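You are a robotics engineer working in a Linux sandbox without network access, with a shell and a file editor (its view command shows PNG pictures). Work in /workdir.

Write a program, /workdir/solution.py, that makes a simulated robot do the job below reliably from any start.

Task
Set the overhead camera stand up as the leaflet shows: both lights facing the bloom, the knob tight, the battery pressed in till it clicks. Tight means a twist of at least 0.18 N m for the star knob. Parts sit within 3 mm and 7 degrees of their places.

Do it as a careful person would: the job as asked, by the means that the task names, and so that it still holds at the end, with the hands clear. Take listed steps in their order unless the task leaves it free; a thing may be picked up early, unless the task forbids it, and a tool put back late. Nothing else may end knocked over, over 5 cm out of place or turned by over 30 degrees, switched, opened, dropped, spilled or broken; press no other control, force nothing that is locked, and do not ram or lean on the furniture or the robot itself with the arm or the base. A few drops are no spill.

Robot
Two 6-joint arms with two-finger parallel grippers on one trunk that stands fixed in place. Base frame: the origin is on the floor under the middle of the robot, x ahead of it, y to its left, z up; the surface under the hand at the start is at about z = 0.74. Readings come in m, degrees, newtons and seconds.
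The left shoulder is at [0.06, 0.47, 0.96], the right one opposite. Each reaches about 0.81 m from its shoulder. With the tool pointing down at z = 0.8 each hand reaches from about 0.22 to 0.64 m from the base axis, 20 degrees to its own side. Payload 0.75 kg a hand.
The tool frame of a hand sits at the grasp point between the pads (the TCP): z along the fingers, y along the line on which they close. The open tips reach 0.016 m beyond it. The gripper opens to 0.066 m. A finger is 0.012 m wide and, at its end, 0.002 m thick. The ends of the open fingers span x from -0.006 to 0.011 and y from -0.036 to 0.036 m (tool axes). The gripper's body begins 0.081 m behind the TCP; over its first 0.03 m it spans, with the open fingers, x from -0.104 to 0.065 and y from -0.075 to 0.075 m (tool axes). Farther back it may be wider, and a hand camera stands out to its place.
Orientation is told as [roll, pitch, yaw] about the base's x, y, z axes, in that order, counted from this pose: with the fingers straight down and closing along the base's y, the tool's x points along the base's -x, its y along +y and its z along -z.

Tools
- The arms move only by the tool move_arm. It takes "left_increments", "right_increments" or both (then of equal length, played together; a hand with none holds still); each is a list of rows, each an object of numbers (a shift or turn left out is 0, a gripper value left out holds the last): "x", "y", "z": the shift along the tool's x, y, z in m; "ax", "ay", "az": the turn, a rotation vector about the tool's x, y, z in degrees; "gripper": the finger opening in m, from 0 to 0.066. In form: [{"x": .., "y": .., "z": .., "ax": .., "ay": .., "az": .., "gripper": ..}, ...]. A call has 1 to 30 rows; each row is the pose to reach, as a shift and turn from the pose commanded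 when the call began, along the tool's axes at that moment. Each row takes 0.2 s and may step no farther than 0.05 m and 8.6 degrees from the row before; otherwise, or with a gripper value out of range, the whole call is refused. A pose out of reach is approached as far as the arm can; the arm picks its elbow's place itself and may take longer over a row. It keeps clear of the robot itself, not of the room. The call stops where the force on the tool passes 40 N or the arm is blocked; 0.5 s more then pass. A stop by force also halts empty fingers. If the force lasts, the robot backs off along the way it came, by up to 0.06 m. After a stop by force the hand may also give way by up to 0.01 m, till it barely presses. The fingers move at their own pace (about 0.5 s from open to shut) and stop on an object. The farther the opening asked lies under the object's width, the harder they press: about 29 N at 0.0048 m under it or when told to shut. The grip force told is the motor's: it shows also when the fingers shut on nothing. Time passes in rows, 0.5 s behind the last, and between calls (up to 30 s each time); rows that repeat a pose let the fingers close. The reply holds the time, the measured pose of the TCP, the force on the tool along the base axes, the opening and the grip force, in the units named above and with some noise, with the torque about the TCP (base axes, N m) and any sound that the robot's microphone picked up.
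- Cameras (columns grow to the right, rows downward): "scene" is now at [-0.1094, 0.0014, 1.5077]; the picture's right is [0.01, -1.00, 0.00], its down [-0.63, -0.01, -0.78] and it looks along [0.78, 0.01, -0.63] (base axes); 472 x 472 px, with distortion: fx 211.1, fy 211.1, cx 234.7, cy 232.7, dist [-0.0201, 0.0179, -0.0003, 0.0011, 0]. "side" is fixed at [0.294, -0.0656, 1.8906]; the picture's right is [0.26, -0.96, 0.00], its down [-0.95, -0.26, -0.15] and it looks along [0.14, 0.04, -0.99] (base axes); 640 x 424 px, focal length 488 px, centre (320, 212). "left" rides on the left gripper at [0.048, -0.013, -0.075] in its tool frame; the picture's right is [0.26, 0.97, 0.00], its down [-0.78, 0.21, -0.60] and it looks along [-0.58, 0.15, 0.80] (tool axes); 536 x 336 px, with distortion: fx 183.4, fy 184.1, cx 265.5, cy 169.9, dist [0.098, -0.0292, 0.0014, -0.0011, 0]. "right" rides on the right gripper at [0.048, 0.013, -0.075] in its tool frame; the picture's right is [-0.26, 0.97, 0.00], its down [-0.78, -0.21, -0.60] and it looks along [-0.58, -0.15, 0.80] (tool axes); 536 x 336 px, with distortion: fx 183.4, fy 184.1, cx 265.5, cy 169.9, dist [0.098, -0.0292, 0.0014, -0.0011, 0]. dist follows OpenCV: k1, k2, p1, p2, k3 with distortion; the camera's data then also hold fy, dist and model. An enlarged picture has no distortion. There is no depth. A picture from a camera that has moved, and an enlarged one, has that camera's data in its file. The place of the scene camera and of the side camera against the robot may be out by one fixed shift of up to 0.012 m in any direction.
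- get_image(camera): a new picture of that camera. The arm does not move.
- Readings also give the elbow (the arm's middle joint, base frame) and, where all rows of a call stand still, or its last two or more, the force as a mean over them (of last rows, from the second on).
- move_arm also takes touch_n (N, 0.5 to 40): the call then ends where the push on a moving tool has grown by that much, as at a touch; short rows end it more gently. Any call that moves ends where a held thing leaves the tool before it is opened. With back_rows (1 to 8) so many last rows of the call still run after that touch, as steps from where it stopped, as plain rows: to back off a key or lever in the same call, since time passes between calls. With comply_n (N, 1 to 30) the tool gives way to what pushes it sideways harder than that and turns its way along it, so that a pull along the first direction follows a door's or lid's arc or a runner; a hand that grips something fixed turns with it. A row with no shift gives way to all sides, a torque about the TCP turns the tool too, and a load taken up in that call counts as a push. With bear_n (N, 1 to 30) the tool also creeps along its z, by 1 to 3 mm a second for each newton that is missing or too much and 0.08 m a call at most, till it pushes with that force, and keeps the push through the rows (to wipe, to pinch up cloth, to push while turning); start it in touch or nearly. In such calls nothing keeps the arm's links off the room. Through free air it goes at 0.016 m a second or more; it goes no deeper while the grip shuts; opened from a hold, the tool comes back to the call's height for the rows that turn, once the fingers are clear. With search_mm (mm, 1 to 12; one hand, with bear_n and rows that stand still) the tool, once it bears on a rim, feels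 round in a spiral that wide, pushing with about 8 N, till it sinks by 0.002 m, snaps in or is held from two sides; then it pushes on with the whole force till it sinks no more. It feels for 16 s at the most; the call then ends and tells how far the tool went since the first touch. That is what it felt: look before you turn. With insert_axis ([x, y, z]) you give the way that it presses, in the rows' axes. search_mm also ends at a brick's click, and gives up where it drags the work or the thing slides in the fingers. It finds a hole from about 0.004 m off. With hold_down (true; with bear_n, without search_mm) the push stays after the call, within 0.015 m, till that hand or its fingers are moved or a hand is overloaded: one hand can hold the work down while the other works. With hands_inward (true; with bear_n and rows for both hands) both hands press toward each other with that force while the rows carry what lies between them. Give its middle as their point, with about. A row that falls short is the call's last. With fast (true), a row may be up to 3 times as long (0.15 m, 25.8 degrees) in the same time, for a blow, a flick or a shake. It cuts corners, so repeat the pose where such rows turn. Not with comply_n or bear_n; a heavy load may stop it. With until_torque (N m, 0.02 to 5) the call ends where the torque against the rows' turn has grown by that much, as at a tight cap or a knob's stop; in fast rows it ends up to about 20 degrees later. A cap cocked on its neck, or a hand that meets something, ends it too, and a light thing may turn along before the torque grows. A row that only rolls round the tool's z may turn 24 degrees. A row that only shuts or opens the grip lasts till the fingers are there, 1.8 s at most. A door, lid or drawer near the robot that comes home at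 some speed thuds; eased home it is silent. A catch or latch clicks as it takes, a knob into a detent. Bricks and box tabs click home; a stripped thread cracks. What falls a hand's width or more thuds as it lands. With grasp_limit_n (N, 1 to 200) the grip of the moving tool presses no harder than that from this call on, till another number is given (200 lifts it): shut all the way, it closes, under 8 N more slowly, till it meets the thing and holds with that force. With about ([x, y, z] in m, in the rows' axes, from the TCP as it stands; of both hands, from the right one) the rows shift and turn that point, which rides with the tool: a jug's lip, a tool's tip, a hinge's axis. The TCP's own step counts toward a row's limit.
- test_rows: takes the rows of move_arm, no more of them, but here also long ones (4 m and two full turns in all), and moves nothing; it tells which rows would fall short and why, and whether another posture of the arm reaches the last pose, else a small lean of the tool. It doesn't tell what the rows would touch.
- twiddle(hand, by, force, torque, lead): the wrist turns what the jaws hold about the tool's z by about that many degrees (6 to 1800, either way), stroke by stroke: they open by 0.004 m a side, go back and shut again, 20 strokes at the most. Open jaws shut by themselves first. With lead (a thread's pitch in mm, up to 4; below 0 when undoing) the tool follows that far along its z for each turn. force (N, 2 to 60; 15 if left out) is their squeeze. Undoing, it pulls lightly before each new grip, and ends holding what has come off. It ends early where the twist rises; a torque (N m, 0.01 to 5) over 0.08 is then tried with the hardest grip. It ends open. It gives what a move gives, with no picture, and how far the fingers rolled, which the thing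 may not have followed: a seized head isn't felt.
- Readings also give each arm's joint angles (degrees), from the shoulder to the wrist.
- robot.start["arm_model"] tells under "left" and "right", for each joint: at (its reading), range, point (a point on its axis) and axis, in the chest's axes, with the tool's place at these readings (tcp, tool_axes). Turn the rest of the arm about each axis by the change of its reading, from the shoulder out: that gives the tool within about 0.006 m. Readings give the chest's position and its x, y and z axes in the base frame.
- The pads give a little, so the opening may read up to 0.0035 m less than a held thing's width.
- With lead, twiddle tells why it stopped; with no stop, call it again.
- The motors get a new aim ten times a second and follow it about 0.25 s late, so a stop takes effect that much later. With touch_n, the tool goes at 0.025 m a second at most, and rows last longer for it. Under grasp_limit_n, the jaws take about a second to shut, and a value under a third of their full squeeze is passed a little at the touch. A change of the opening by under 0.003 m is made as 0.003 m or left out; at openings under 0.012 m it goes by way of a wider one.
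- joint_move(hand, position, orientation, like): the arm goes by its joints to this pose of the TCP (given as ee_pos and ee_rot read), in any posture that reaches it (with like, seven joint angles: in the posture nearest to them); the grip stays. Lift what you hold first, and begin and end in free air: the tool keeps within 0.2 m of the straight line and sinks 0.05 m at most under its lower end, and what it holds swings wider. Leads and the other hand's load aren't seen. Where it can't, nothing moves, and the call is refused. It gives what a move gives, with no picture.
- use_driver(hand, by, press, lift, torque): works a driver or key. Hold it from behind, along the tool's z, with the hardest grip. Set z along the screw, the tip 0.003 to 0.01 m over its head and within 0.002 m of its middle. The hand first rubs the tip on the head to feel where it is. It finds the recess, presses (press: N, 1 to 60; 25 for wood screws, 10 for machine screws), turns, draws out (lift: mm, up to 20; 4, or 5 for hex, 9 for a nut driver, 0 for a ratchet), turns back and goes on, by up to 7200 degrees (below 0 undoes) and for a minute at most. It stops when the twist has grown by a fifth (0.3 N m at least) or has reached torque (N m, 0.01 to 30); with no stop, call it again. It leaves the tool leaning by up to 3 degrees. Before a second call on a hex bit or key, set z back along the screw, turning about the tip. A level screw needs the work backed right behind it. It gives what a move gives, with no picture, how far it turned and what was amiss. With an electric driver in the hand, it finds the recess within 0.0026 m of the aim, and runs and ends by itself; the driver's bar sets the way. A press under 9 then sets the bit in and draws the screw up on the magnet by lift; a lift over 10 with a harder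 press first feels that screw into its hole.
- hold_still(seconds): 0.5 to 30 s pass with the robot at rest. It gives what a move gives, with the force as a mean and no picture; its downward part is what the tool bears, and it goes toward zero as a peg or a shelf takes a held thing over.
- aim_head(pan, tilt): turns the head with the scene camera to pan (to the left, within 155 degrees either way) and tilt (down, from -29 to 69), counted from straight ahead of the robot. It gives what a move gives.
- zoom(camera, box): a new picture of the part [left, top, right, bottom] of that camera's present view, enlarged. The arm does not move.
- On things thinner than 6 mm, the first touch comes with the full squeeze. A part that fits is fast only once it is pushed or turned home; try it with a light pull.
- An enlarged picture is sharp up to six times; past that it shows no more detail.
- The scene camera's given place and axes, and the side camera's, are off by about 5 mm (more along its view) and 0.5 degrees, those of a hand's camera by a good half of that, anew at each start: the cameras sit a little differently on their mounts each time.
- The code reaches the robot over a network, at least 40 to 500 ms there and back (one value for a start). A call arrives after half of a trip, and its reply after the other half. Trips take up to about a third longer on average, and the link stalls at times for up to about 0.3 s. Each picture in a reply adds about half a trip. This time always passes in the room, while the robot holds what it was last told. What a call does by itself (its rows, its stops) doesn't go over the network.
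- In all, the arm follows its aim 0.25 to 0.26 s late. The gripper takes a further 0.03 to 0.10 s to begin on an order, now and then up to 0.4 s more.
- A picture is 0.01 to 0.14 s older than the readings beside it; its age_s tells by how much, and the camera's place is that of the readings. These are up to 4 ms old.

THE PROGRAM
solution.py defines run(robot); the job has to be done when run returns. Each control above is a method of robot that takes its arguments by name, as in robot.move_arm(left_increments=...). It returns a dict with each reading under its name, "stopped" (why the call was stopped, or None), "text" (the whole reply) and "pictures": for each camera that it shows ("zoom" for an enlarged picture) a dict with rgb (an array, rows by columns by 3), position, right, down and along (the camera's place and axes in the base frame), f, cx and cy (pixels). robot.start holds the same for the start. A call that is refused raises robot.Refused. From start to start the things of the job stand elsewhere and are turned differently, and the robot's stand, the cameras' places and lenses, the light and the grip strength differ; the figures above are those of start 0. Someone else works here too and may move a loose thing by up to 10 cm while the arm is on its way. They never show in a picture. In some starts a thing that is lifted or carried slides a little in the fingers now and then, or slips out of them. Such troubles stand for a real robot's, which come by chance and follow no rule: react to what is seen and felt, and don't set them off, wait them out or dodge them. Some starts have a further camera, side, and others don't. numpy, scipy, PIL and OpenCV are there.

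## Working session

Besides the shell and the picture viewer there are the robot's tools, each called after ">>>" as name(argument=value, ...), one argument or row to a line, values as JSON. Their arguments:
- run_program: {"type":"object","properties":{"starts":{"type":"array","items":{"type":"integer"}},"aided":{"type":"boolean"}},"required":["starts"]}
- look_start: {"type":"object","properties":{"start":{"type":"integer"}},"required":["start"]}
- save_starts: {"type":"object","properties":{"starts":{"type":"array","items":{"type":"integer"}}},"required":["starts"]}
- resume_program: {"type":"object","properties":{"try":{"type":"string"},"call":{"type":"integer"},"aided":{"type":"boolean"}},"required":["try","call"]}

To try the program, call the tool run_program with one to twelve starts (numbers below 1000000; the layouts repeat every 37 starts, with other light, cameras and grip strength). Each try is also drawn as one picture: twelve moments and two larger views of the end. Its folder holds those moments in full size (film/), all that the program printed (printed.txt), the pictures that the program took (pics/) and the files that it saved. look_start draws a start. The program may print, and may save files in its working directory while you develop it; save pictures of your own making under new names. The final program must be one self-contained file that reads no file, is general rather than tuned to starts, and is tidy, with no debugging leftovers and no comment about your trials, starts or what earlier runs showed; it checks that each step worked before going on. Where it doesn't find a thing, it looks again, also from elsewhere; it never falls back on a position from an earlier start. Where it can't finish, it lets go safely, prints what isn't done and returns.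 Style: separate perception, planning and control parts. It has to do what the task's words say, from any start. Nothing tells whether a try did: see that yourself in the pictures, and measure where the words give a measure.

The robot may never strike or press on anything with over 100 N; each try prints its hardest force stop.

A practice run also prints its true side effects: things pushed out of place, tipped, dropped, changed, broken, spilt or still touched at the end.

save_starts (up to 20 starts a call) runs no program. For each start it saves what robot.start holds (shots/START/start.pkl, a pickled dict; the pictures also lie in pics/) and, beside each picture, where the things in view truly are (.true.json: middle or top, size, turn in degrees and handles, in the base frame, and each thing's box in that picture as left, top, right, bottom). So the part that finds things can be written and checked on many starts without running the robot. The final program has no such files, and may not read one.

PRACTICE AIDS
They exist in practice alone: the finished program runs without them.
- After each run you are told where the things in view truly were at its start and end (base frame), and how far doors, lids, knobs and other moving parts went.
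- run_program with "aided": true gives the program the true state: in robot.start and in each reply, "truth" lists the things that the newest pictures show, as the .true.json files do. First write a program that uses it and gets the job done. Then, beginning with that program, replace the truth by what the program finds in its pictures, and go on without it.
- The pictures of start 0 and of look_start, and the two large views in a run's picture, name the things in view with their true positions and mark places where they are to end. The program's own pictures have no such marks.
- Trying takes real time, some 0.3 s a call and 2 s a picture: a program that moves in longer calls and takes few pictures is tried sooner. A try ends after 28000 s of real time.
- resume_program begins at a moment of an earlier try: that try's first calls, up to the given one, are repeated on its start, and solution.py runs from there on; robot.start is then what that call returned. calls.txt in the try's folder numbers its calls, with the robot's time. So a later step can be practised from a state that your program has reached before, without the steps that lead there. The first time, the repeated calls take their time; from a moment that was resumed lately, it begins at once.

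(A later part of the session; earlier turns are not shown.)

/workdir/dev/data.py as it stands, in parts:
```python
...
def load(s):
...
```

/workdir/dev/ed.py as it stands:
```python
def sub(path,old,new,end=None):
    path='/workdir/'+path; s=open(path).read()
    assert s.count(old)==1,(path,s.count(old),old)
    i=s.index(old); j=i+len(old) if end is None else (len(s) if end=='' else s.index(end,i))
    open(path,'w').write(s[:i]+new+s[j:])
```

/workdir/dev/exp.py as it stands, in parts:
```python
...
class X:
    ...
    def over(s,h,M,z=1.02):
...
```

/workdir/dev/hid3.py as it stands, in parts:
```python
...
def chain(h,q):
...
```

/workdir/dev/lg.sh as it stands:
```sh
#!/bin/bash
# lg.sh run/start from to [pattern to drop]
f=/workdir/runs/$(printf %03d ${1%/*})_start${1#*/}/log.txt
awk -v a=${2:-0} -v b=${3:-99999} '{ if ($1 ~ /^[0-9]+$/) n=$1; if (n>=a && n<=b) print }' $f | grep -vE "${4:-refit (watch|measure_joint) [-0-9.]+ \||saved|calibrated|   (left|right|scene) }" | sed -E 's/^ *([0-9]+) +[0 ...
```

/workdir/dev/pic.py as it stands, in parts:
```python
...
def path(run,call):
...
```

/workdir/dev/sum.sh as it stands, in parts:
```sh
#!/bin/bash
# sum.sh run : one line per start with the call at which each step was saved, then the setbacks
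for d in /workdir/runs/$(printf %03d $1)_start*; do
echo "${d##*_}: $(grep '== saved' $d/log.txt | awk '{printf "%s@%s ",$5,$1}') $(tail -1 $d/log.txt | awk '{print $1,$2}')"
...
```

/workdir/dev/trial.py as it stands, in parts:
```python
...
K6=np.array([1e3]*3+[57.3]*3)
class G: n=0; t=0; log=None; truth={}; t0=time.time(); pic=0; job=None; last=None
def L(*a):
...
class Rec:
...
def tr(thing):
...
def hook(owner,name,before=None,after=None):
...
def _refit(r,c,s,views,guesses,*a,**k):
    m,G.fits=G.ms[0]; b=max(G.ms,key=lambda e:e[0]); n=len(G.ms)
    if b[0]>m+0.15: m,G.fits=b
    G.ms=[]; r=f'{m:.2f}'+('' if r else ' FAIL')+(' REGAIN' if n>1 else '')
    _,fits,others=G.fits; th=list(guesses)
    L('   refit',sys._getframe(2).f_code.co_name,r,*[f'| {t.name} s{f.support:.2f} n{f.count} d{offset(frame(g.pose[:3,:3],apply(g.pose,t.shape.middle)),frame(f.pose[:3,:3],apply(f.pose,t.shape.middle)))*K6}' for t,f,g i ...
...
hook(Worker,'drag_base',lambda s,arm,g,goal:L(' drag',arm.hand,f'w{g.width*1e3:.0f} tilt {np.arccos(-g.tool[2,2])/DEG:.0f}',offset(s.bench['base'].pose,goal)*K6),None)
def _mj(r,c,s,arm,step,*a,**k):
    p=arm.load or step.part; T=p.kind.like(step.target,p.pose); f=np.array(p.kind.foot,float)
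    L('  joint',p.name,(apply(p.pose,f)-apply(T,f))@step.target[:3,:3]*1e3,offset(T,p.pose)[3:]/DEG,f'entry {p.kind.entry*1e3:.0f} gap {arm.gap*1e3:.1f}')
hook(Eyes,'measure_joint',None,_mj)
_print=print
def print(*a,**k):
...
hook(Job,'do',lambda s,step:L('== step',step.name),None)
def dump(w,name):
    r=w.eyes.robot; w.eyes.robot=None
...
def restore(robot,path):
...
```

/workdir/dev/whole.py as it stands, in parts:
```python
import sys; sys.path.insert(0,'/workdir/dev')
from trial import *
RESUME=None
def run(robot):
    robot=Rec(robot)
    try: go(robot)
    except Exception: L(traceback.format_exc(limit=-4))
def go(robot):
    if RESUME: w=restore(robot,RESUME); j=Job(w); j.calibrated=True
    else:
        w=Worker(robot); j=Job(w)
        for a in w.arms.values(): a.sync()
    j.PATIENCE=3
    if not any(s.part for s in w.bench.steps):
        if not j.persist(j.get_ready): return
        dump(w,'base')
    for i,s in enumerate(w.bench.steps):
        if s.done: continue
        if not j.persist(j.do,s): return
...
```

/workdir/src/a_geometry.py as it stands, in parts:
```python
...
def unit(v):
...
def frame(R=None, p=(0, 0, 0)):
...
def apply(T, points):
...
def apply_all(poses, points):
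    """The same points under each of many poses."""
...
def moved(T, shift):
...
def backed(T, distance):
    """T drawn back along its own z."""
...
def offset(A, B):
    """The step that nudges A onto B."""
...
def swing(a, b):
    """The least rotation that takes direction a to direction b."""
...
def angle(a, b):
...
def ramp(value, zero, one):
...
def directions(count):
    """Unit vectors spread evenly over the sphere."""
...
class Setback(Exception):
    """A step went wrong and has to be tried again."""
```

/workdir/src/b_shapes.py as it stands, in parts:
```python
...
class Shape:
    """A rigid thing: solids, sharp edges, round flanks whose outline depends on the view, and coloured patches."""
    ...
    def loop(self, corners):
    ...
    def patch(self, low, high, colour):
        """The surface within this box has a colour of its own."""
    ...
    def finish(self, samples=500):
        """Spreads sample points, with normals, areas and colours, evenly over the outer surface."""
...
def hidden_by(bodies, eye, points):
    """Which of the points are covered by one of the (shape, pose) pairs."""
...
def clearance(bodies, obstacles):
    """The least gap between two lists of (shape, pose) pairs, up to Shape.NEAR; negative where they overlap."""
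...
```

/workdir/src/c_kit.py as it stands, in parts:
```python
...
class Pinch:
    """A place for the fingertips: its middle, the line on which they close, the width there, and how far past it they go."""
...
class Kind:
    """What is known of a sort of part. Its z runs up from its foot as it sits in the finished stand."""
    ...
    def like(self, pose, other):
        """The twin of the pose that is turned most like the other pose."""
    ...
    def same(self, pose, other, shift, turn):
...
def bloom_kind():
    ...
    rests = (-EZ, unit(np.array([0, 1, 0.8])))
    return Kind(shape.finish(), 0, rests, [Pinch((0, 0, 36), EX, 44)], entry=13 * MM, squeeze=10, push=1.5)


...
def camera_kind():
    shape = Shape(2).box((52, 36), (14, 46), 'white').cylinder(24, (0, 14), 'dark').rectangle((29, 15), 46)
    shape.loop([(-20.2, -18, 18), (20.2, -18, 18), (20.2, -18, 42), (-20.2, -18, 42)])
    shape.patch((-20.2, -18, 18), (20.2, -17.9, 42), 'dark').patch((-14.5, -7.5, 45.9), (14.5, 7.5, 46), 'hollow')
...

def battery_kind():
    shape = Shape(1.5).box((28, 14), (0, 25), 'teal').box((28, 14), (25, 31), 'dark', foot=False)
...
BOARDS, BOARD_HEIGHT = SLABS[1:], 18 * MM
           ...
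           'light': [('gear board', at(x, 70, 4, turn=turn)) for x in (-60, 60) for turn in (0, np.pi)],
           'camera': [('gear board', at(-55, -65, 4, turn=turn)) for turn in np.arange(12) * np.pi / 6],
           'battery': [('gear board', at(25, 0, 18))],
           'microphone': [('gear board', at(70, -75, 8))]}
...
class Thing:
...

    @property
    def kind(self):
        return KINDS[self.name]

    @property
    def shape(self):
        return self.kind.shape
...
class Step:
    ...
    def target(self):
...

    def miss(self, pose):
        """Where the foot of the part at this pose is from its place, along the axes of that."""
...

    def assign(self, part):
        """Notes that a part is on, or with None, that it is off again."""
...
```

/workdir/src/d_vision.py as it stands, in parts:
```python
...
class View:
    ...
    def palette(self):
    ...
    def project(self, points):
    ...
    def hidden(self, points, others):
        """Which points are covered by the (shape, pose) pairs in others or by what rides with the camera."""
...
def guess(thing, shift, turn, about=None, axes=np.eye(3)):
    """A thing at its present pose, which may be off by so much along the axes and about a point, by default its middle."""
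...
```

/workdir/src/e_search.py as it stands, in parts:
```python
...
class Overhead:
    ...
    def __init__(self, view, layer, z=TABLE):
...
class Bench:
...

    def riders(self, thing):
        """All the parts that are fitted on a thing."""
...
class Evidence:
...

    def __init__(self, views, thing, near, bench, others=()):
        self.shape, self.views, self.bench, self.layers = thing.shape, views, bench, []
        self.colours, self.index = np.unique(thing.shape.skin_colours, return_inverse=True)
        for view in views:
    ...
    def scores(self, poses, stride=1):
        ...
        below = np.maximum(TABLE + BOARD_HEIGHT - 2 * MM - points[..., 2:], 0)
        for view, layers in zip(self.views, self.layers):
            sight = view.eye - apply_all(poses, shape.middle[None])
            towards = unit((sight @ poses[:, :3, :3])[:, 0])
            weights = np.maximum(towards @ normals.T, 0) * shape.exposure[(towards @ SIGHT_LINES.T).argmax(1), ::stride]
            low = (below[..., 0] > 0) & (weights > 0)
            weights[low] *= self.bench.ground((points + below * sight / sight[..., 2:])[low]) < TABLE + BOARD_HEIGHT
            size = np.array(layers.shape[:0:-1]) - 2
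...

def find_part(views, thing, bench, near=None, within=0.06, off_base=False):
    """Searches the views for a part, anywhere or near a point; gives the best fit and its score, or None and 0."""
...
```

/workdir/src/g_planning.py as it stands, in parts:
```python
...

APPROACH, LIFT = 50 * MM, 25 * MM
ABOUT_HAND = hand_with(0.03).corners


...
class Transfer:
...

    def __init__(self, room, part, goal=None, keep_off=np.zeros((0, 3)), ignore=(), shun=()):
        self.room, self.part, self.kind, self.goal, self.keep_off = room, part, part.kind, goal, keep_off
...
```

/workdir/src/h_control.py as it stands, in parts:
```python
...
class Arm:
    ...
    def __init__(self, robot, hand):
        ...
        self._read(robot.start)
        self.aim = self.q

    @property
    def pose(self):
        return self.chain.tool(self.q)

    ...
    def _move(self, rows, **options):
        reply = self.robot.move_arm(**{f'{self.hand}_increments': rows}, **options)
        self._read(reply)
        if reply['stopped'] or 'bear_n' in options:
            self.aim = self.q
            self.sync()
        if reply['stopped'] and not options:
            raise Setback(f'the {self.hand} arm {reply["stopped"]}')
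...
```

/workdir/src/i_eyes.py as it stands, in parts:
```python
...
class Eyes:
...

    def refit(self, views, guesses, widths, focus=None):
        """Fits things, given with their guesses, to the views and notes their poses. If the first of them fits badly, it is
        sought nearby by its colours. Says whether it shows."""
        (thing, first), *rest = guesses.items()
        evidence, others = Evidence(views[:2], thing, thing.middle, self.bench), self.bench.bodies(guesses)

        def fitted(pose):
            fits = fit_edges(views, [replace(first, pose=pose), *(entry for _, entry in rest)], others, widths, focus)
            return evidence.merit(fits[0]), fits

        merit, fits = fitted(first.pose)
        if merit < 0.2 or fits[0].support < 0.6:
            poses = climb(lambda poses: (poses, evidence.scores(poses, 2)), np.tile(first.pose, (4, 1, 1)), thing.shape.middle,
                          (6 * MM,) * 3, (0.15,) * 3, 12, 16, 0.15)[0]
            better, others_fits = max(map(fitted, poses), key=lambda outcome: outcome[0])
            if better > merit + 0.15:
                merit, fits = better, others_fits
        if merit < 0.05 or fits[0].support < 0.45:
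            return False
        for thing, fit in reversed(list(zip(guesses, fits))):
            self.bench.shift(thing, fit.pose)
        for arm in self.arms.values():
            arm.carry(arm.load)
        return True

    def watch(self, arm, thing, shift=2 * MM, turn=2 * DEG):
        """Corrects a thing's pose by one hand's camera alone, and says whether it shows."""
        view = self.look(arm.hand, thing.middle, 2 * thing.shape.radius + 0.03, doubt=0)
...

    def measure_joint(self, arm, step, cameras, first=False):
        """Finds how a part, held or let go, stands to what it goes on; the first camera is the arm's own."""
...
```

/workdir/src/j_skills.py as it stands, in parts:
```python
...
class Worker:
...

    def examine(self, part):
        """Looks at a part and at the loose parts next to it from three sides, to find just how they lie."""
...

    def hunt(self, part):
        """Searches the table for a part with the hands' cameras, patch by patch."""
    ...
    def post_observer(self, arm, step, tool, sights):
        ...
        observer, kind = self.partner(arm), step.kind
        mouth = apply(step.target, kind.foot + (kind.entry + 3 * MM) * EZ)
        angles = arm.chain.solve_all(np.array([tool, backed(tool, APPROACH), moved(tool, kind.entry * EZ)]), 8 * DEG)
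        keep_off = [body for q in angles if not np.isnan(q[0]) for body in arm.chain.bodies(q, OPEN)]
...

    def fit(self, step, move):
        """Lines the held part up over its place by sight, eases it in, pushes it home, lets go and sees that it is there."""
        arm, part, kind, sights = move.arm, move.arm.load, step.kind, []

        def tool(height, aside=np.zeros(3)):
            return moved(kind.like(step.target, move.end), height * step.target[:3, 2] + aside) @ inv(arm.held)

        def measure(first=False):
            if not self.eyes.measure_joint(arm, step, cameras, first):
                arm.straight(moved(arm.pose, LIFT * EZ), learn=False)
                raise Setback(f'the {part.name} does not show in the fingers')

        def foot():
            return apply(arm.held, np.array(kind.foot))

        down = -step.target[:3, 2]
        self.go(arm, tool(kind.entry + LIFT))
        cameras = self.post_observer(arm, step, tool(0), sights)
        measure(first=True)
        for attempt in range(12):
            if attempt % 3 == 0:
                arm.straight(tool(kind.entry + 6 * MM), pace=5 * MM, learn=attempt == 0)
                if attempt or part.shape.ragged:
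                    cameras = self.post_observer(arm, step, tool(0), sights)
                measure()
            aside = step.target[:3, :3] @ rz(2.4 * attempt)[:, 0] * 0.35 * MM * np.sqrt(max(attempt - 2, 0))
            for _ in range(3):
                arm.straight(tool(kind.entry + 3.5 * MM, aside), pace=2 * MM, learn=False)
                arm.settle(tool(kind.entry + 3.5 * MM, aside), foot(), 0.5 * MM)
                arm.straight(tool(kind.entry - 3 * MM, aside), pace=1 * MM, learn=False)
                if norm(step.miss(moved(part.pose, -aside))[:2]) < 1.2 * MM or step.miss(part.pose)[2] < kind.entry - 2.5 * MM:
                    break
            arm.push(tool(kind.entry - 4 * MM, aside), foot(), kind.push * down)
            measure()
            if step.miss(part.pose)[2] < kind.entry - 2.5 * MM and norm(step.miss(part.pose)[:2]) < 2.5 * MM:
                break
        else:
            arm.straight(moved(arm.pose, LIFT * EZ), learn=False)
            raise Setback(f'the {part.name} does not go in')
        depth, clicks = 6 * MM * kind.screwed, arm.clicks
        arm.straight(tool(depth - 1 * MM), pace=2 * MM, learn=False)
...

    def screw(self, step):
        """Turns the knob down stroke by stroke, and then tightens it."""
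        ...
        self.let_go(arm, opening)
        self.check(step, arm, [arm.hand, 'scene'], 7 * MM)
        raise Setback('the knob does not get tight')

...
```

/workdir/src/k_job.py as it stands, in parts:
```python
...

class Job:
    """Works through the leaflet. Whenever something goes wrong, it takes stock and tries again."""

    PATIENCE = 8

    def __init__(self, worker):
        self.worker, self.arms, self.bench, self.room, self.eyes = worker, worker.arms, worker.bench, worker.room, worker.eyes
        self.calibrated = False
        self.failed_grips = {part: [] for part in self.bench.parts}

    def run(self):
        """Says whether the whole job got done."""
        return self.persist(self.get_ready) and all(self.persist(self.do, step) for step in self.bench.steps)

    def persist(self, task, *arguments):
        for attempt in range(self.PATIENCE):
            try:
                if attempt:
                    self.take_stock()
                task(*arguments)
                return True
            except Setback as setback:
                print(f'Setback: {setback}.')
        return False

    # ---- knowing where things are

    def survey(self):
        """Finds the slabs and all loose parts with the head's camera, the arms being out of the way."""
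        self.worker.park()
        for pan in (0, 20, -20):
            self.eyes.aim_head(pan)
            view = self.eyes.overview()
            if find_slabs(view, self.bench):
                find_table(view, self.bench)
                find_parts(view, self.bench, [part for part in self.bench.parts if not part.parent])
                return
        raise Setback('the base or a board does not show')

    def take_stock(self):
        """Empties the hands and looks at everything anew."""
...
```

```bash
cd /workdir; dev/lg.sh 28/1 420 505 'refit watch' | cut -c1-190;  python3 - <<'E'
import sys; sys.path.insert(0,'dev')
from ed import sub
# camera is two-fold
sub('src/c_kit.py','''    shape.loop([(-20.2, -18, 18)''','''    for y in (-18, 18):
        shape.loop([(-20.2, y, 18), (20.2, y, 18), (20.2, y, 42), (-20.2, y, 42)])
        shape.patch((-20.2, y - 0.1, 18), (20.2, y + 0.1, 42), 'dark')
    shape.patch((-14.5, -7.5, 45.9), (14.5, 7.5, 46), 'hollow')
    pinches = [Pinch((0, 0, z), axis, width, cost) for z, cost in ((30, 0), (37, 0.2)) for axis, width in ((EX, 52), (EY, 36))]
    return Kind(shape.finish(), 2, (EZ, -EZ, EX, EY), pinches, entry=14 * MM)


''','def battery_kind')
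sub('src/c_kit.py',"for turn in np.arange(12) * np.pi / 6],\n           'battery'","for turn in np.arange(12) * np.pi / 12],\n           'battery'")
sub('src/c_kit.py','''    def miss(self, pose):''','''    @property
    def mouth(self):
        """Where the part's foot goes in."""
        return apply(self.target, self.kind.foot + self.kind.entry * EZ)

    def miss(self, pose):''')
sub('src/c_kit.py','''    def assign(self, part):''','''    def entered(self, pose):
        """Whether the foot of the part at this pose has passed the mouth."""
        miss = self.miss(pose)
        depth = self.kind.entry - miss[2]
        return depth > 2.5 * MM and norm(miss[:2]) < 2 * MM + 0.5 * depth

    def seats(self, pose):
        """Whether the part at this pose is in its place; a screwed one only has to sit on its thread."""
        miss, screwed = self.miss(pose), self.kind.screwed
        turn = angle(pose[:3, 2], self.target[:3, 2]) if screwed else self.kind.gap(pose, self.target)[1]
        return norm(miss[:2]) < 5 * MM and miss[2] < (11 if screwed else 3) * MM and turn < 9 * DEG

    def assign(self, part):''')
# evidence with covers
sub('src/e_search.py','''    def __init__(self, views, thing, near, bench, others=()):
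        self.shape, self.views, self.bench, self.layers = thing.shape, views, bench, []
''','''    def __init__(self, views, thing, near, bench, others=(), covers=()):
        self.shape, self.views, self.bench, self.layers = thing.shape, views, bench, []
        self.bare = [~hidden_by(covers, view.eye, apply(thing.pose if covers else np.eye(4), thing.shape.skin)) for view in views]
''')
sub('src/e_search.py','''        for view, layers in zip(self.views, self.layers):''','''        for view, layers, bare in zip(self.views, self.layers, self.bare):''')
sub('src/e_search.py','''.argmax(1), ::stride]
''','''.argmax(1), ::stride]
            weights *= bare[::stride]
''')
sub('src/e_search.py','''    def riders(self, thing):''','''    def burdens(self, part):
        """The loose parts that would be raised or toppled if a part were lifted."""
        def gap(other, lift):
            return clearance([(other.shape, other.pose)], [(part.shape, moved(part.pose, lift * EZ))])

        return [other for other in self.neighbours(part, part.pose, 0.02)
                if min(gap(other, lift) for lift in (0.006, 0.012, 0.02, 0.03, 0.04)) < min(gap(other, 0), 0) - 1.5 * MM]

    def riders(self, thing):''')
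sub('src/i_eyes.py','''    def refit(self''','''    def refit(self, views, guesses, widths, focus=None):
        """Fits things, given with their guesses, to the views and notes their poses. If the first of them fits badly, it is
        sought nearby by its colours. Says whether they show."""
        (thing, first), *rest = guesses.items()
        evidence = Evidence(views[:2], thing, thing.middle, self.bench, covers=[(entry.shape, entry.pose) for _, entry in rest])
        others = self.bench.bodies(guesses)

        def fitted(pose):
            fits = fit_edges(views, [replace(first, pose=pose), *(entry for _, entry in rest)], others, widths, focus)
            return evidence.merit(fits[0]), fits

        merit, fits = fitted(first.pose)
        if merit < 0.2 or fits[0].support < 0.6:
            poses = climb(lambda poses: (poses, evidence.scores(poses, 2)), np.tile(first.pose, (4, 1, 1)), thing.shape.middle,
                          (6 * MM,) * 3, (0.15,) * 3, 12, 16, 0.15)[0]
            better, other_fits = max(map(fitted, poses), key=lambda outcome: outcome[0])
            if better > merit + 0.15:
                merit, fits = better, other_fits
        if merit < 0.05 or min(fit.support for fit in fits) < 0.45:
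            return False
        for thing, fit in reversed(list(zip(guesses, fits))):
            self.bench.shift(thing, fit.pose)
        for arm in self.arms.values():
            arm.carry(arm.load)
        return True

''','    def watch(self')
sub('src/i_eyes.py','''    def measure_joint(self''','''    def joint_views(self, step, part, cameras, own=None, span=0.1):
        """Views of where a part meets what it goes on. They are all brought into line with that of the own camera."""
        centre = (step.mouth + 2 * apply(part.pose, np.array(part.kind.foot)) + part.middle) / 4
        return [self.look(camera, centre, span, camera != own) for camera in cameras]

    def follow_rocking(self, thing, views):
        """Finds from a thing on the column, or from the column itself, which way that leans in its socket."""
        base, column = self.bench['base'], self.bench['column']
        socket, axes = apply(base.pose, np.array([0, 65, 25]) * MM), base.pose[:3, :3]
        entry, others, fits = guess(thing, 0.6 * MM, 1.5 * DEG, socket), self.bench.bodies([thing, *self.bench.riders(thing)]), []
        for lean in np.array([0 * EX, EX, -EX, EY, -EY]) * 2 * DEG:
            start = frame(rot(axes @ lean), socket) @ moved(thing.pose, -socket)
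            fits += fit_edges(views, [replace(entry, pose=start)], others + self.bench.bodies(self.bench.things(self.bench.riders(thing))), (6, 3, 1.5))
            if fits[0].support > 0.88:
                break
        best = max(fits, key=lambda fit: fit.support - 0.03 * (fit is not fits[0]))
        self.bench.shift(column, best.pose @ inv(thing.pose) @ column.pose)

    def measure_joint(self, step, part, views, first=False):
        """Finds how a part, held or let go, stands to what it goes on; says whether both show."""
        parent, column = step.parent, self.bench['column']
        if parent in [column, *self.bench.riders(column)]:
            self.follow_rocking(parent, views)
        holder = next((arm for arm in self.arms.values() if arm.load is part), None)
        tilt = 0.25 if parent.name == 'base' else 1.5
        guesses = {part: self.in_hand(holder, 1 if first else 0.6) if holder else guess(part, 3 * MM, 3 * DEG),
                   parent: guess(parent, (2 if first else 0.8) * MM, np.array([tilt, tilt, 1.5]) * DEG * (1 if first else 0.4), step.mouth)}
        return self.refit(views, guesses, (10, 5, 2.5, 1.5), step.mouth)
''','')
sub('src/i_eyes.py','''        entry, others, fits = guess(thing, 0.6 * MM, 1.5 * DEG, socket), self.bench.bodies([thing, *self.bench.riders(thing)]), []
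''','''        entry, fits = guess(thing, 0.6 * MM, 1.5 * DEG, socket), []
''')
sub('src/i_eyes.py','''others + self.bench.bodies(self.bench.things(self.bench.riders(thing))), (6, 3, 1.5))''','''self.bench.bodies([thing]), (6, 3, 1.5))''')

sub('src/j_skills.py','''    def examine(self, part):''','''    def sides(self, part, count, steepness):
        """Takes the nearer hand round a part, and at each stop gives the camera to use."""
        arm, sights = self.nearest_arm(part.middle), []
        self.park(self.partner(arm))

        def taste(angles, ways):
            alike = np.max([ways @ sight for sight in sights] or [0 * ways[:, 0]], axis=0)
            return 3 * np.abs(ways[:, 2] - steepness) + 4 * ramp(alike, 0.55, 1) + 1.5 * norm((angles - arm.q) * TRAVEL, axis=1)

        for _ in range(count):
            arm.opening = OPEN
            close = self.peer(arm, apply(part.pose, part.shape.skin[::40]), 0.09 + 0.7 * part.shape.radius, taste, but=[part])
            if close:
                sights.append(unit(arm.chain.camera(arm.q)[:3, 3] - part.middle))
            yield arm.hand if close else 'scene'

    def examine(self, part):
        """Looks at a part and at the loose parts next to it from three sides, to find just how they lie."""
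        near = [other for other in self.bench.neighbours(part, part.pose, Shape.NEAR) if not other.examined]
        views = {thing: [] for thing in [*near, part]}
        for camera in self.sides(part, 3, 0.75):
            for thing, seen in views.items():
                seen.append(self.eyes.look(camera, thing.middle, 2 * thing.shape.radius + 0.05, 0.4))
        for thing, seen in views.items():
            fit, merit = find_part(seen, thing, self.bench, thing.middle)
            if merit > 0.3 and norm(apply(fit.pose, thing.shape.middle) - thing.middle) < 0.035:
                thing.pose, thing.examined = fit.pose, True
            elif thing is part:
                part.mirages, part.pose = (*part.mirages, part.middle), None
                raise Setback(f'the {part.name} is not where it was')

''','    def hunt(self')
sub('src/j_skills.py','''        mouth = apply(step.target, kind.foot + (kind.entry + 3 * MM) * EZ)
''','''        mouth = step.mouth + 3 * MM * EZ
''')
sub('src/j_skills.py','''    def fit(self, step, move):''','''    def fit(self, step, move):
        """Lines the held part up over its place by sight, eases it in, pushes it home, lets go and sees that it is there."""
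        arm, part, kind, sights = move.arm, move.arm.load, step.kind, []

        def tool(height, aside=np.zeros(3)):
            return moved(kind.like(step.target, move.end), height * step.target[:3, 2] + aside) @ inv(arm.held)

        def foot():
            return apply(arm.held, np.array(kind.foot))

        def look(cameras, span=0.1):
            return self.eyes.joint_views(step, part, cameras, arm.hand, span)

        def give_up(reason):
            arm.straight(moved(arm.pose, LIFT * EZ), learn=False)
            raise Setback(f'the {part.name} {reason}')

        def measure(views, first=False):
            if not self.eyes.measure_joint(step, part, views, first):
                give_up('or its place does not show')

        down = -step.target[:3, 2]
        self.go(arm, tool(kind.entry + LIFT))
        cameras = self.post_observer(arm, step, tool(0), sights)
        measure(look(cameras) + look(cameras[:-1], 0.24), first=True)
        for attempt in range(10):
            arm.straight(tool(kind.entry + 6 * MM), pace=5 * MM, learn=attempt == 0)
            views = look(cameras)
            if attempt % 3 == 2 or part.shape.ragged:
                cameras = self.post_observer(arm, step, tool(0), sights)
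                views += look(cameras[1:])
            measure(views)
            aside = step.target[:3, :3] @ rz(2.4 * attempt)[:, 0] * 0.35 * MM * np.sqrt(max(attempt - 2, 0))
            for _ in range(3):
                arm.straight(tool(kind.entry + 3.5 * MM, aside), pace=2 * MM, learn=False)
                arm.settle(tool(kind.entry + 3.5 * MM, aside), foot(), 0.5 * MM)
                arm.straight(tool(kind.entry - 3 * MM, aside), pace=1 * MM, learn=False)
                if norm(step.miss(moved(part.pose, -aside))[:2]) < 1.2 * MM or step.entered(part.pose):
                    break
            arm.push(tool(kind.entry - 4 * MM, aside), foot(), kind.push * down)
            felt = part.pose
            measure(look(cameras))
            if step.entered(part.pose):
                break
        else:
            give_up('does not go in')
        part.pose = frame(felt[:3, :3], part.pose[:3, 3]) if part.shape.ragged else part.pose
        part.pose = moved(part.pose, -step.target[:3, :2] @ step.miss(part.pose)[:2])
        arm.carry(part)
        depth, clicks = 6 * MM * kind.screwed, arm.clicks
        arm.straight(tool(depth - 1 * MM), pace=2 * MM, learn=False)
        for force in np.arange(6, 28, 3) if kind.clicks else kind.push * np.array([0.6, 1.2]):
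            if arm.clicks > clicks or not kind.clicks and step.miss(part.pose)[2] < depth + 0.5 * MM:
                break
            arm.push(tool(depth), foot(), force * down, stir=not kind.clicks or force > 16)
        if kind.screwed:
            arm.relax()
            arm.roll(160 * DEG - arm.q[5], 15 * DEG, bear_n=5)
        step.assign(part)
        self.let_go(arm, move.end_opening)
        part.pose = kind.like(part.pose, step.target)
        if kind.clicks and arm.clicks > clicks:
            part.pose = step.target
        elif not self.seated(step, look(cameras)):
            raise Setback(f'the {part.name} is not in its place')

    def seated(self, step, views):
        return self.eyes.measure_joint(step, step.part, views) and step.seats(step.part.pose)

    def inspect(self, step):
        """Looks at a part on the stand from three sides, and says whether it is in its place."""
        views = [self.eyes.joint_views(step, step.part, [camera], span=0.13)[0] for camera in self.sides(step.part, 3, 0.45)]
        views[0].doubt = 0
        return self.seated(step, views)

''','    def screw(self')
sub('src/j_skills.py','''        self.check(step, arm, [arm.hand, 'scene'], 7 * MM)
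''','')
E
```

```text
441 refit measure_joint 0.82 | bloom s0.75 n191 d[0.7 1.8 2.2 6.1 -2.6 0.1] | plinth s0.93 n245 d[-0.4 -0.2 -0.5 0.4 -0.3 -0.] [err [1.1 -3.3 0.6] tilt 6/7]
441 joint bloom [1.1 4.0 13.9] [5.3 -2.0 0.] entry 13 gap 43.2
469 refit measure_joint 0.71 | bloom s0.71 n181 d[-0.0 0.0 1.4 -0.6 0.2 -0.] | plinth s0.86 n233 d[-0.1 0.4 -0.2 -0.0 0.1 0.] [err [0.6 -6.7 -1.1] tilt 1/13]
469 joint bloom [-0.8 -2.7 12.2] [-1.1 0.1 -0.] entry 13 gap 43.2
478 refit measure_joint 0.73 | bloom s0.74 n176 d[0.1 0.3 0.6 0.9 -0.4 0.] | plinth s0.86 n240 d[-0.0 0.2 0.0 -0.1 0.1 0.] [err [-0.9 -8.2 -1.7] tilt 2/21]
478 joint bloom [-1.3 0.3 10.6] [0.9 -0.4 0.] entry 13 gap 43.2
484 refit measure_joint 0.97 | bloom s0.67 n151 d[0.2 0.5 -0.1 -0.4 0.1 -0.] | plinth s0.96 n159 d[-0.2 0.3 0.0 -0.2 0.1 0.] [err [-0.5 -8.2 -1.8] tilt 1/21]
484 joint bloom [4.4 -0.1 24.5] [-0.8 -0.6 -0.] entry 13 gap 42.9
494 refit measure_joint 1.03 | bloom s0.74 n124 d[0.2 0.6 0.2 0.2 -0.1 0.] | plinth s0.85 n148 d[0.0 0.1 0.0 -0.1 0.1 -0.] [err [-0.9 -8.2 -2.8] tilt 0/27]
494 joint bloom [-1.4 0.4 8.4] [0.1 -0.1 0.] entry 13 gap 42.9
502 refit measure_joint 0.94 | bloom s0.63 n151 d[-0.1 3.9 -1.6 -0.5 -0.3 -0.] | plinth s0.71 n179 d[0.3 -0.3 -0.1 -0.0 -0.0 0.] [err [-2.9 -12.6 -5.5] tilt 0/46]
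502 joint bloom [-1.2 4.1 -2.2] [-0.5 0.0 -0.] entry 13 gap 57.0
502 ** Setback: the bloom is not in its place.
```

```bash
cd /workdir; python3 dev/show.py 28/1:469,478,484,494,502
```

```text
(no output)
```

View /tmp/a.png

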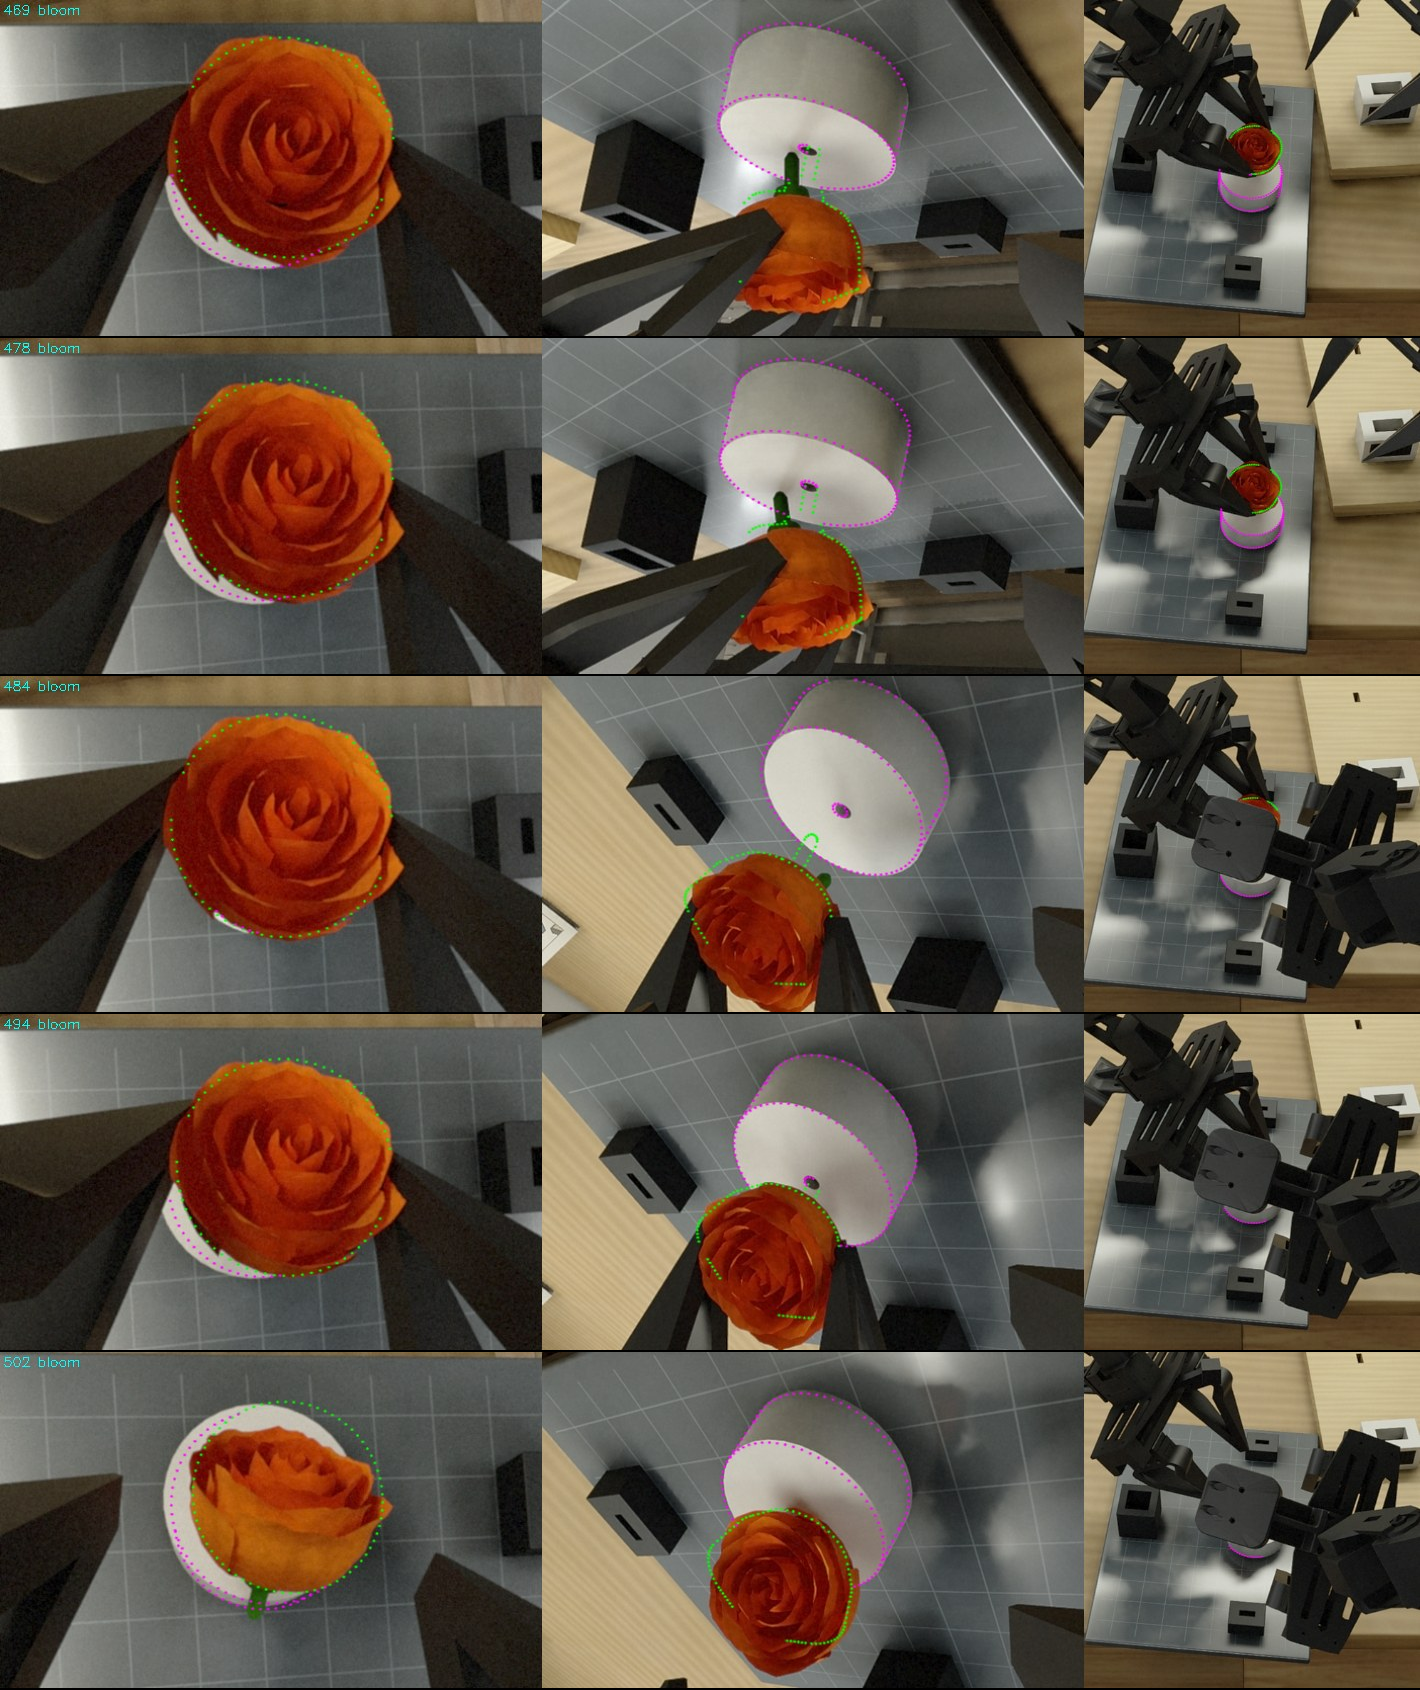

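```bash
cd /workdir; python3 - <<'E'
import sys; sys.path.insert(0,'dev')
from ed import sub
sub('src/e_search.py','''def find_part(views''','''def find_stalk(views, pose, covers):
    """The bloom's pose, turned about its head, which looks alike from all sides, so that the stalk lies on the green."""
    head, ways = apply(pose, 33 * MM * EZ), np.vstack([pose[:3, 2], directions(4000)])
    ways = ways[ways @ pose[:3, 2] > 0.4]
    points = (head - ways[:, None] * np.linspace(17, 32, 7)[:, None] * MM).reshape(-1, 3)
    scores = -4 * norm(ways - ways[0], axis=1)
    for view in views:
        green = cv2.dilate(view.palette['stalk'], disc(0.7 * MM * view.f / norm(head - view.eye)))
        layer = green - 0.5 * ramp(view.palette.tones[..., 2], -1.2, -0.6) * (1 - np.maximum(green, view.palette['petal']))
        values = cv2.remap(layer.astype(np.float32), view.project(points)[None].astype(np.float32), None, cv2.INTER_LINEAR)[0]
        scores += (values * ~view.hidden(points, covers)).reshape(len(ways), -1).sum(1)
    return frame(swing(ways[0], ways[scores.argmax()]), head) @ moved(pose, -head)


def find_part(views''')
sub('src/i_eyes.py','''        evidence = Evidence(views[:2], thing, thing.middle, self.bench, covers=[(entry.shape, entry.pose) for _, entry in rest])
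        others = self.bench.bodies(guesses)
''','''        covers, others = [(entry.shape, entry.pose) for _, entry in rest], self.bench.bodies(guesses)
        evidence = Evidence(views[:2], thing, thing.middle, self.bench, covers=covers)
''')
sub('src/i_eyes.py','''        if merit < 0.05 or min''','''        if thing.shape.ragged:
            merit, fits = fitted(find_stalk(views, fits[0].pose, covers + others))
        if merit < 0.05 or min''')
sub('src/j_skills.py','''foot(), kind.push * down)
''','''foot(), kind.push * down, stir=not part.shape.ragged)
''')
sub('src/j_skills.py','''            felt = part.pose
''','')
sub('src/j_skills.py','''        part.pose = frame(felt[:3, :3], part.pose[:3, 3]) if part.shape.ragged else part.pose
''','')
sub('src/c_kit.py','squeeze=10','squeeze=13')
sub('src/k_job.py','''class Job:''','''class Job:
    """Works through the leaflet. Whenever something goes wrong, it takes stock and tries again."""

    PATIENCE = 8

    def __init__(self, robot):
        self.worker = Worker(robot)
        self.arms, self.bench, self.room, self.eyes = self.worker.arms, self.worker.bench, self.worker.room, self.worker.eyes
        self.calibrated = False
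        self.failed_grips = {part: [] for part in self.bench.parts}

    def run(self):
        """Does as much as can be done, clears the hands, and gives the steps that are left."""
        if self.persist(self.get_ready) and self.assemble() and self.persist(self.review):
            self.assemble()
        self.persist(self.finish)
        return [step for step in self.bench.steps if not step.done]

    def assemble(self):
        return all(step.done or self.persist(self.do, step) for step in self.bench.steps)

    def persist(self, task, *arguments):
        for attempt in range(self.PATIENCE):
            try:
                if attempt:
                    self.take_stock()
                task(*arguments)
                return True
            except Setback as setback:
                print(f'Setback: {setback}.')
        return False

    def finish(self):
        self.empty_hands()
        self.worker.park()

    # ---- knowing where things are

    def survey(self):
        """Finds the slabs and all loose parts with the head's camera, the arms being out of the way."""
        self.worker.park()
        for pan in (0, 20, -20):
            self.eyes.aim_head(pan)
            view = self.eyes.overview()
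            if find_slabs(view, self.bench):
                find_table(view, self.bench)
                find_parts(view, self.bench, [part for part in self.bench.parts if not part.parent])
                return
        raise Setback('the base or a board does not show')

    def empty_hands(self):
        for arm in self.arms.values():
            if arm.load and arm.gap < 3 * MM:
                arm.load.pose = None
                arm.carry(None)
            if not arm.load:
                self.worker.withdraw(arm)
        for arm in self.arms.values():
            if arm.load:
                find_slabs(self.eyes.overview(), self.bench)
                self.set_aside(arm.load)

    def take_stock(self):
        self.empty_hands()
        self.survey()

    def get_ready(self):
        if not self.calibrated:
            self.survey()
            self.calibrated = self.worker.calibrate()
            if not self.calibrated:
                raise Setback('the cameras disagree')
            self.survey()
        self.position_base(0.8)

    def position_base(self, slack):
        """Slides the base to where the arms can work on it, taking loose parts out of its way first."""
        base = self.bench['base']
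        for attempt in range(12):
            if awkwardness(base.pose[None], self.room)[0] < slack:
                return
            movable = [part for part in self.bench.loose() if self.bench.ground(part.middle, -0.02) < TABLE + BOARD_HEIGHT / 1.5]
            fixed = self.bench.things([base, *self.bench.riders(base), *movable])
            path = plan_slide(self.room, fixed, slack + 0.3 * attempt)
            if len(path) == 1:
                return
            swept = apply_all(path, base.shape.cloud[::4]).reshape(-1, 3)
            for part in movable:
                if plate_distance(path, footprints([part])).min() < 0.015:
                    self.set_aside(part, swept)
            self.worker.drag_base(*plan_drag(self.room, path, fixed + movable))
            self.survey()

    def review(self):
        """Looks the finished stand over. A part that has left its place is to be fitted again, if it can be taken off."""
        self.worker.park()
        for step in self.bench.steps:
            if not self.worker.seated(step, self.eyes.joint_views(step, step.part, ['scene'], span=0.15)) and not self.worker.inspect(step):
                step.done = False

    # ---- moving parts about

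    def blockers(self, part, goal, keep_off):
        """The loose parts that have to go before a part can be moved, and the first carry if there are none."""
        blockers = self.bench.burdens(part)
        for height in (0, part.kind.entry + LIFT) if goal is not None else ():
            blockers += self.bench.neighbours(part, moved(goal, height * EZ), 10 * MM)
        if blockers:
            return blockers, None
        move = Transfer(self.room, part, goal, keep_off, shun=self.failed_grips[part]).plan()
        if move:
            return [], move
        move = Transfer(self.room, part, goal, keep_off, ignore=self.bench.loose()).plan()
        if not move:
            return [], None
        hands = [(hand_with(opening), backed(pose @ move.grip.tool, distance)) for distance in (0, 0.02, APPROACH)
                 for pose, opening in ((move.start, move.opening), (move.end, move.end_opening))]
        return [other for other in self.bench.loose([part]) if clearance(hands, [(other.shape, other.pose)]) < 3 * MM], None

    def take(self, part, goal, keep_off, waiting):
        """Picks a part up, after setting aside what is in its way."""
        for _ in range(4):
            self.worker.examine(part)
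            blockers, move = self.blockers(part, goal, keep_off)
            if move:
                try:
                    return self.worker.pick(part, move)
                except Setback:
                    self.failed_grips[part].append((move.arm.hand, move.start @ move.grip.tool))
                    raise
            blockers = [other for other in blockers if other not in waiting]
            if not blockers:
                break
            berth = apply(part.pose, part.shape.middle + directions(200) * (part.shape.radius + 0.03))
            self.set_aside(blockers[0], np.vstack([keep_off, berth]), (*waiting, part))
        raise Setback(f'there is no way to grip the {part.name}')

    def carry(self, part, goal=None, keep_off=NOWHERE, waiting=()):
        """Picks a part up and gives the carry that is to follow."""
        if all(arm.load is not part for arm in self.arms.values()):
            self.take(part, goal, keep_off, waiting)
        move = Transfer(self.room, part, goal, keep_off).plan() or Transfer(self.room, part).plan()
        if move is None:
            raise Setback(f'there is no room to put the {part.name} down')
        return move

    def set_aside(self, part, keep_off=NOWHERE, waiting=()):
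        self.worker.put_down(self.carry(part, None, keep_off, waiting))

    # ---- the leaflet's steps

    def choose(self, step):
        """The part to use for a step."""
        spare = [part for part in self.bench.parts if part.name == step.name and not part.parent]
        if all(part.pose is None for part in spare):
            self.worker.hunt(spare[0])
        return max((part for part in spare if part.pose is not None), key=lambda part: part.pose[2, 2])

    def do(self, step):
        if step.part and not self.worker.inspect(step):
            if self.bench.riders(step.part):
                raise Setback(f'the {step.name} is not in its place')
            step.assign(None)
        if not step.part:
            self.position_base(12)
            part = self.choose(step)
            for _ in range(5):
                move = self.carry(part, step.target)
                if move.last and part.kind.same(move.end, step.target, 1 * MM, 1 * DEG):
                    break
                self.worker.put_down(move)
            else:
                raise Setback(f'the {part.name} cannot be turned the right way')
            self.worker.fit(step, move)
        if step.kind.screwed:
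            self.worker.screw(step)
            boom = next(other for other in self.bench.steps if other.name == 'boom')
            self.bench.shift(boom.part, boom.target)
            step.part.pose = step.target
        step.done = True


def run(robot):
    left = Job(robot).run()
    print('Not done: ' + ', '.join(step.name for step in left) + '.' if left else 'The stand is set up.')
''','')
sub('src/g_planning.py',"APPROACH, LIFT = 50 * MM, 25 * MM\n","APPROACH, LIFT = 50 * MM, 25 * MM\nNOWHERE = np.zeros((0, 3))\n")
sub('src/g_planning.py',"keep_off=np.zeros((0, 3))","keep_off=NOWHERE")
sub('src/h_control.py','''        self.aim = self.q

    @property
    def pose''','''        self.aim = self.q
        self.sync()

    @property
    def pose''')
sub('src/h_control.py','''        reply = self.robot.move_arm(**{f'{self.hand}_increments': rows}, **options)
''','''        try:
            reply = self.robot.move_arm(**{f'{self.hand}_increments': rows}, **options)
        except self.robot.Refused as refusal:
            self.sync()
            raise Setback(f'a move of the {self.hand} arm was refused') from refusal
''')
# dev hooks
sub('dev/trial.py',"def _mj(r,c,s,arm,step,*a,**k):\n    p=arm.load or step.part;","def _mj(r,c,s,step,p,*a,**k):\n    arm=next((a for a in s.arms.values() if a.load is p),None);")
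sub('dev/trial.py',"gap {arm.gap*1e3:.1f}')\nhook(Eyes,'measure_joint'","gap {arm.gap*1e3 if arm else 0:.1f}',tr(p))\nhook(Eyes,'measure_joint'")
sub('dev/trial.py',"    if b[0]>m+0.15: m,G.fits=b\n","    if b[0]>m+0.15: m,G.fits=b\n    if list(guesses)[0].shape.ragged: m,G.fits=G.ms[-1]; n-=1\n")
sub('dev/trial.py',"def dump(w,name):","""def _fr(r,c,s,thing,views): L('   rock',thing.name,offset(c,thing.pose)*K6,f'{G.dt:.1f}s')
hook(Eyes,'follow_rocking',lambda s,thing,views:thing.pose,_fr)
def _fs(r,c,views,pose,covers):
    a=angle(r[:3,2],pose[:3,2])/DEG
    if a>1: L('   stalk turned',f'{a:.0f}')
hook(globals(),'find_stalk',None,_fs)
hook(Job,'blockers',None,lambda r,c,s,part,*a:(r[0] or not r[1]) and L('** blockers of',part.name,[b.name for b in r[0]]))
hook(Worker,'inspect',None,lambda r,c,s,step:L('** inspect',step.name,r))
def dump(w,name):""")
open('dev/whole.py','w').write('''import sys; sys.path.insert(0,'/workdir/dev')
import trial
from trial import *
RESUME=None
def run(robot):
    robot=Rec(robot)
    try: go(robot)
    except Exception: L('** Error',traceback.format_exc(limit=-4))
def go(robot):
    if RESUME:
        w=restore(robot,RESUME); trial.Worker=lambda r:w; j=Job(robot); j.calibrated=True
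        if any(s.part for s in w.bench.steps): j.get_ready=lambda:None
    else: j=Job(robot)
    Job.PATIENCE=4
    hook(Job,'get_ready',None,lambda r,c,s:dump(s.worker,'base'))
    hook(Job,'do',None,lambda r,c,s,step:dump(s.worker,f's{s.bench.steps.index(step)}'))
    L('** left:',[s.name for s in j.run()])
''')
open('dev/build.sh','w').write('#!/bin/bash\ncd /workdir; cat src/[a-z]_*.py > solution.py; python3 -c "import solution" && wc -l solution.py\n')
E
chmod +x dev/build.sh; dev/build.sh; cp dev/whole.py solution.py; python3 -m pyflakes --version
```

```text
2689 solution.py
python3.13: No module named pyflakes
```

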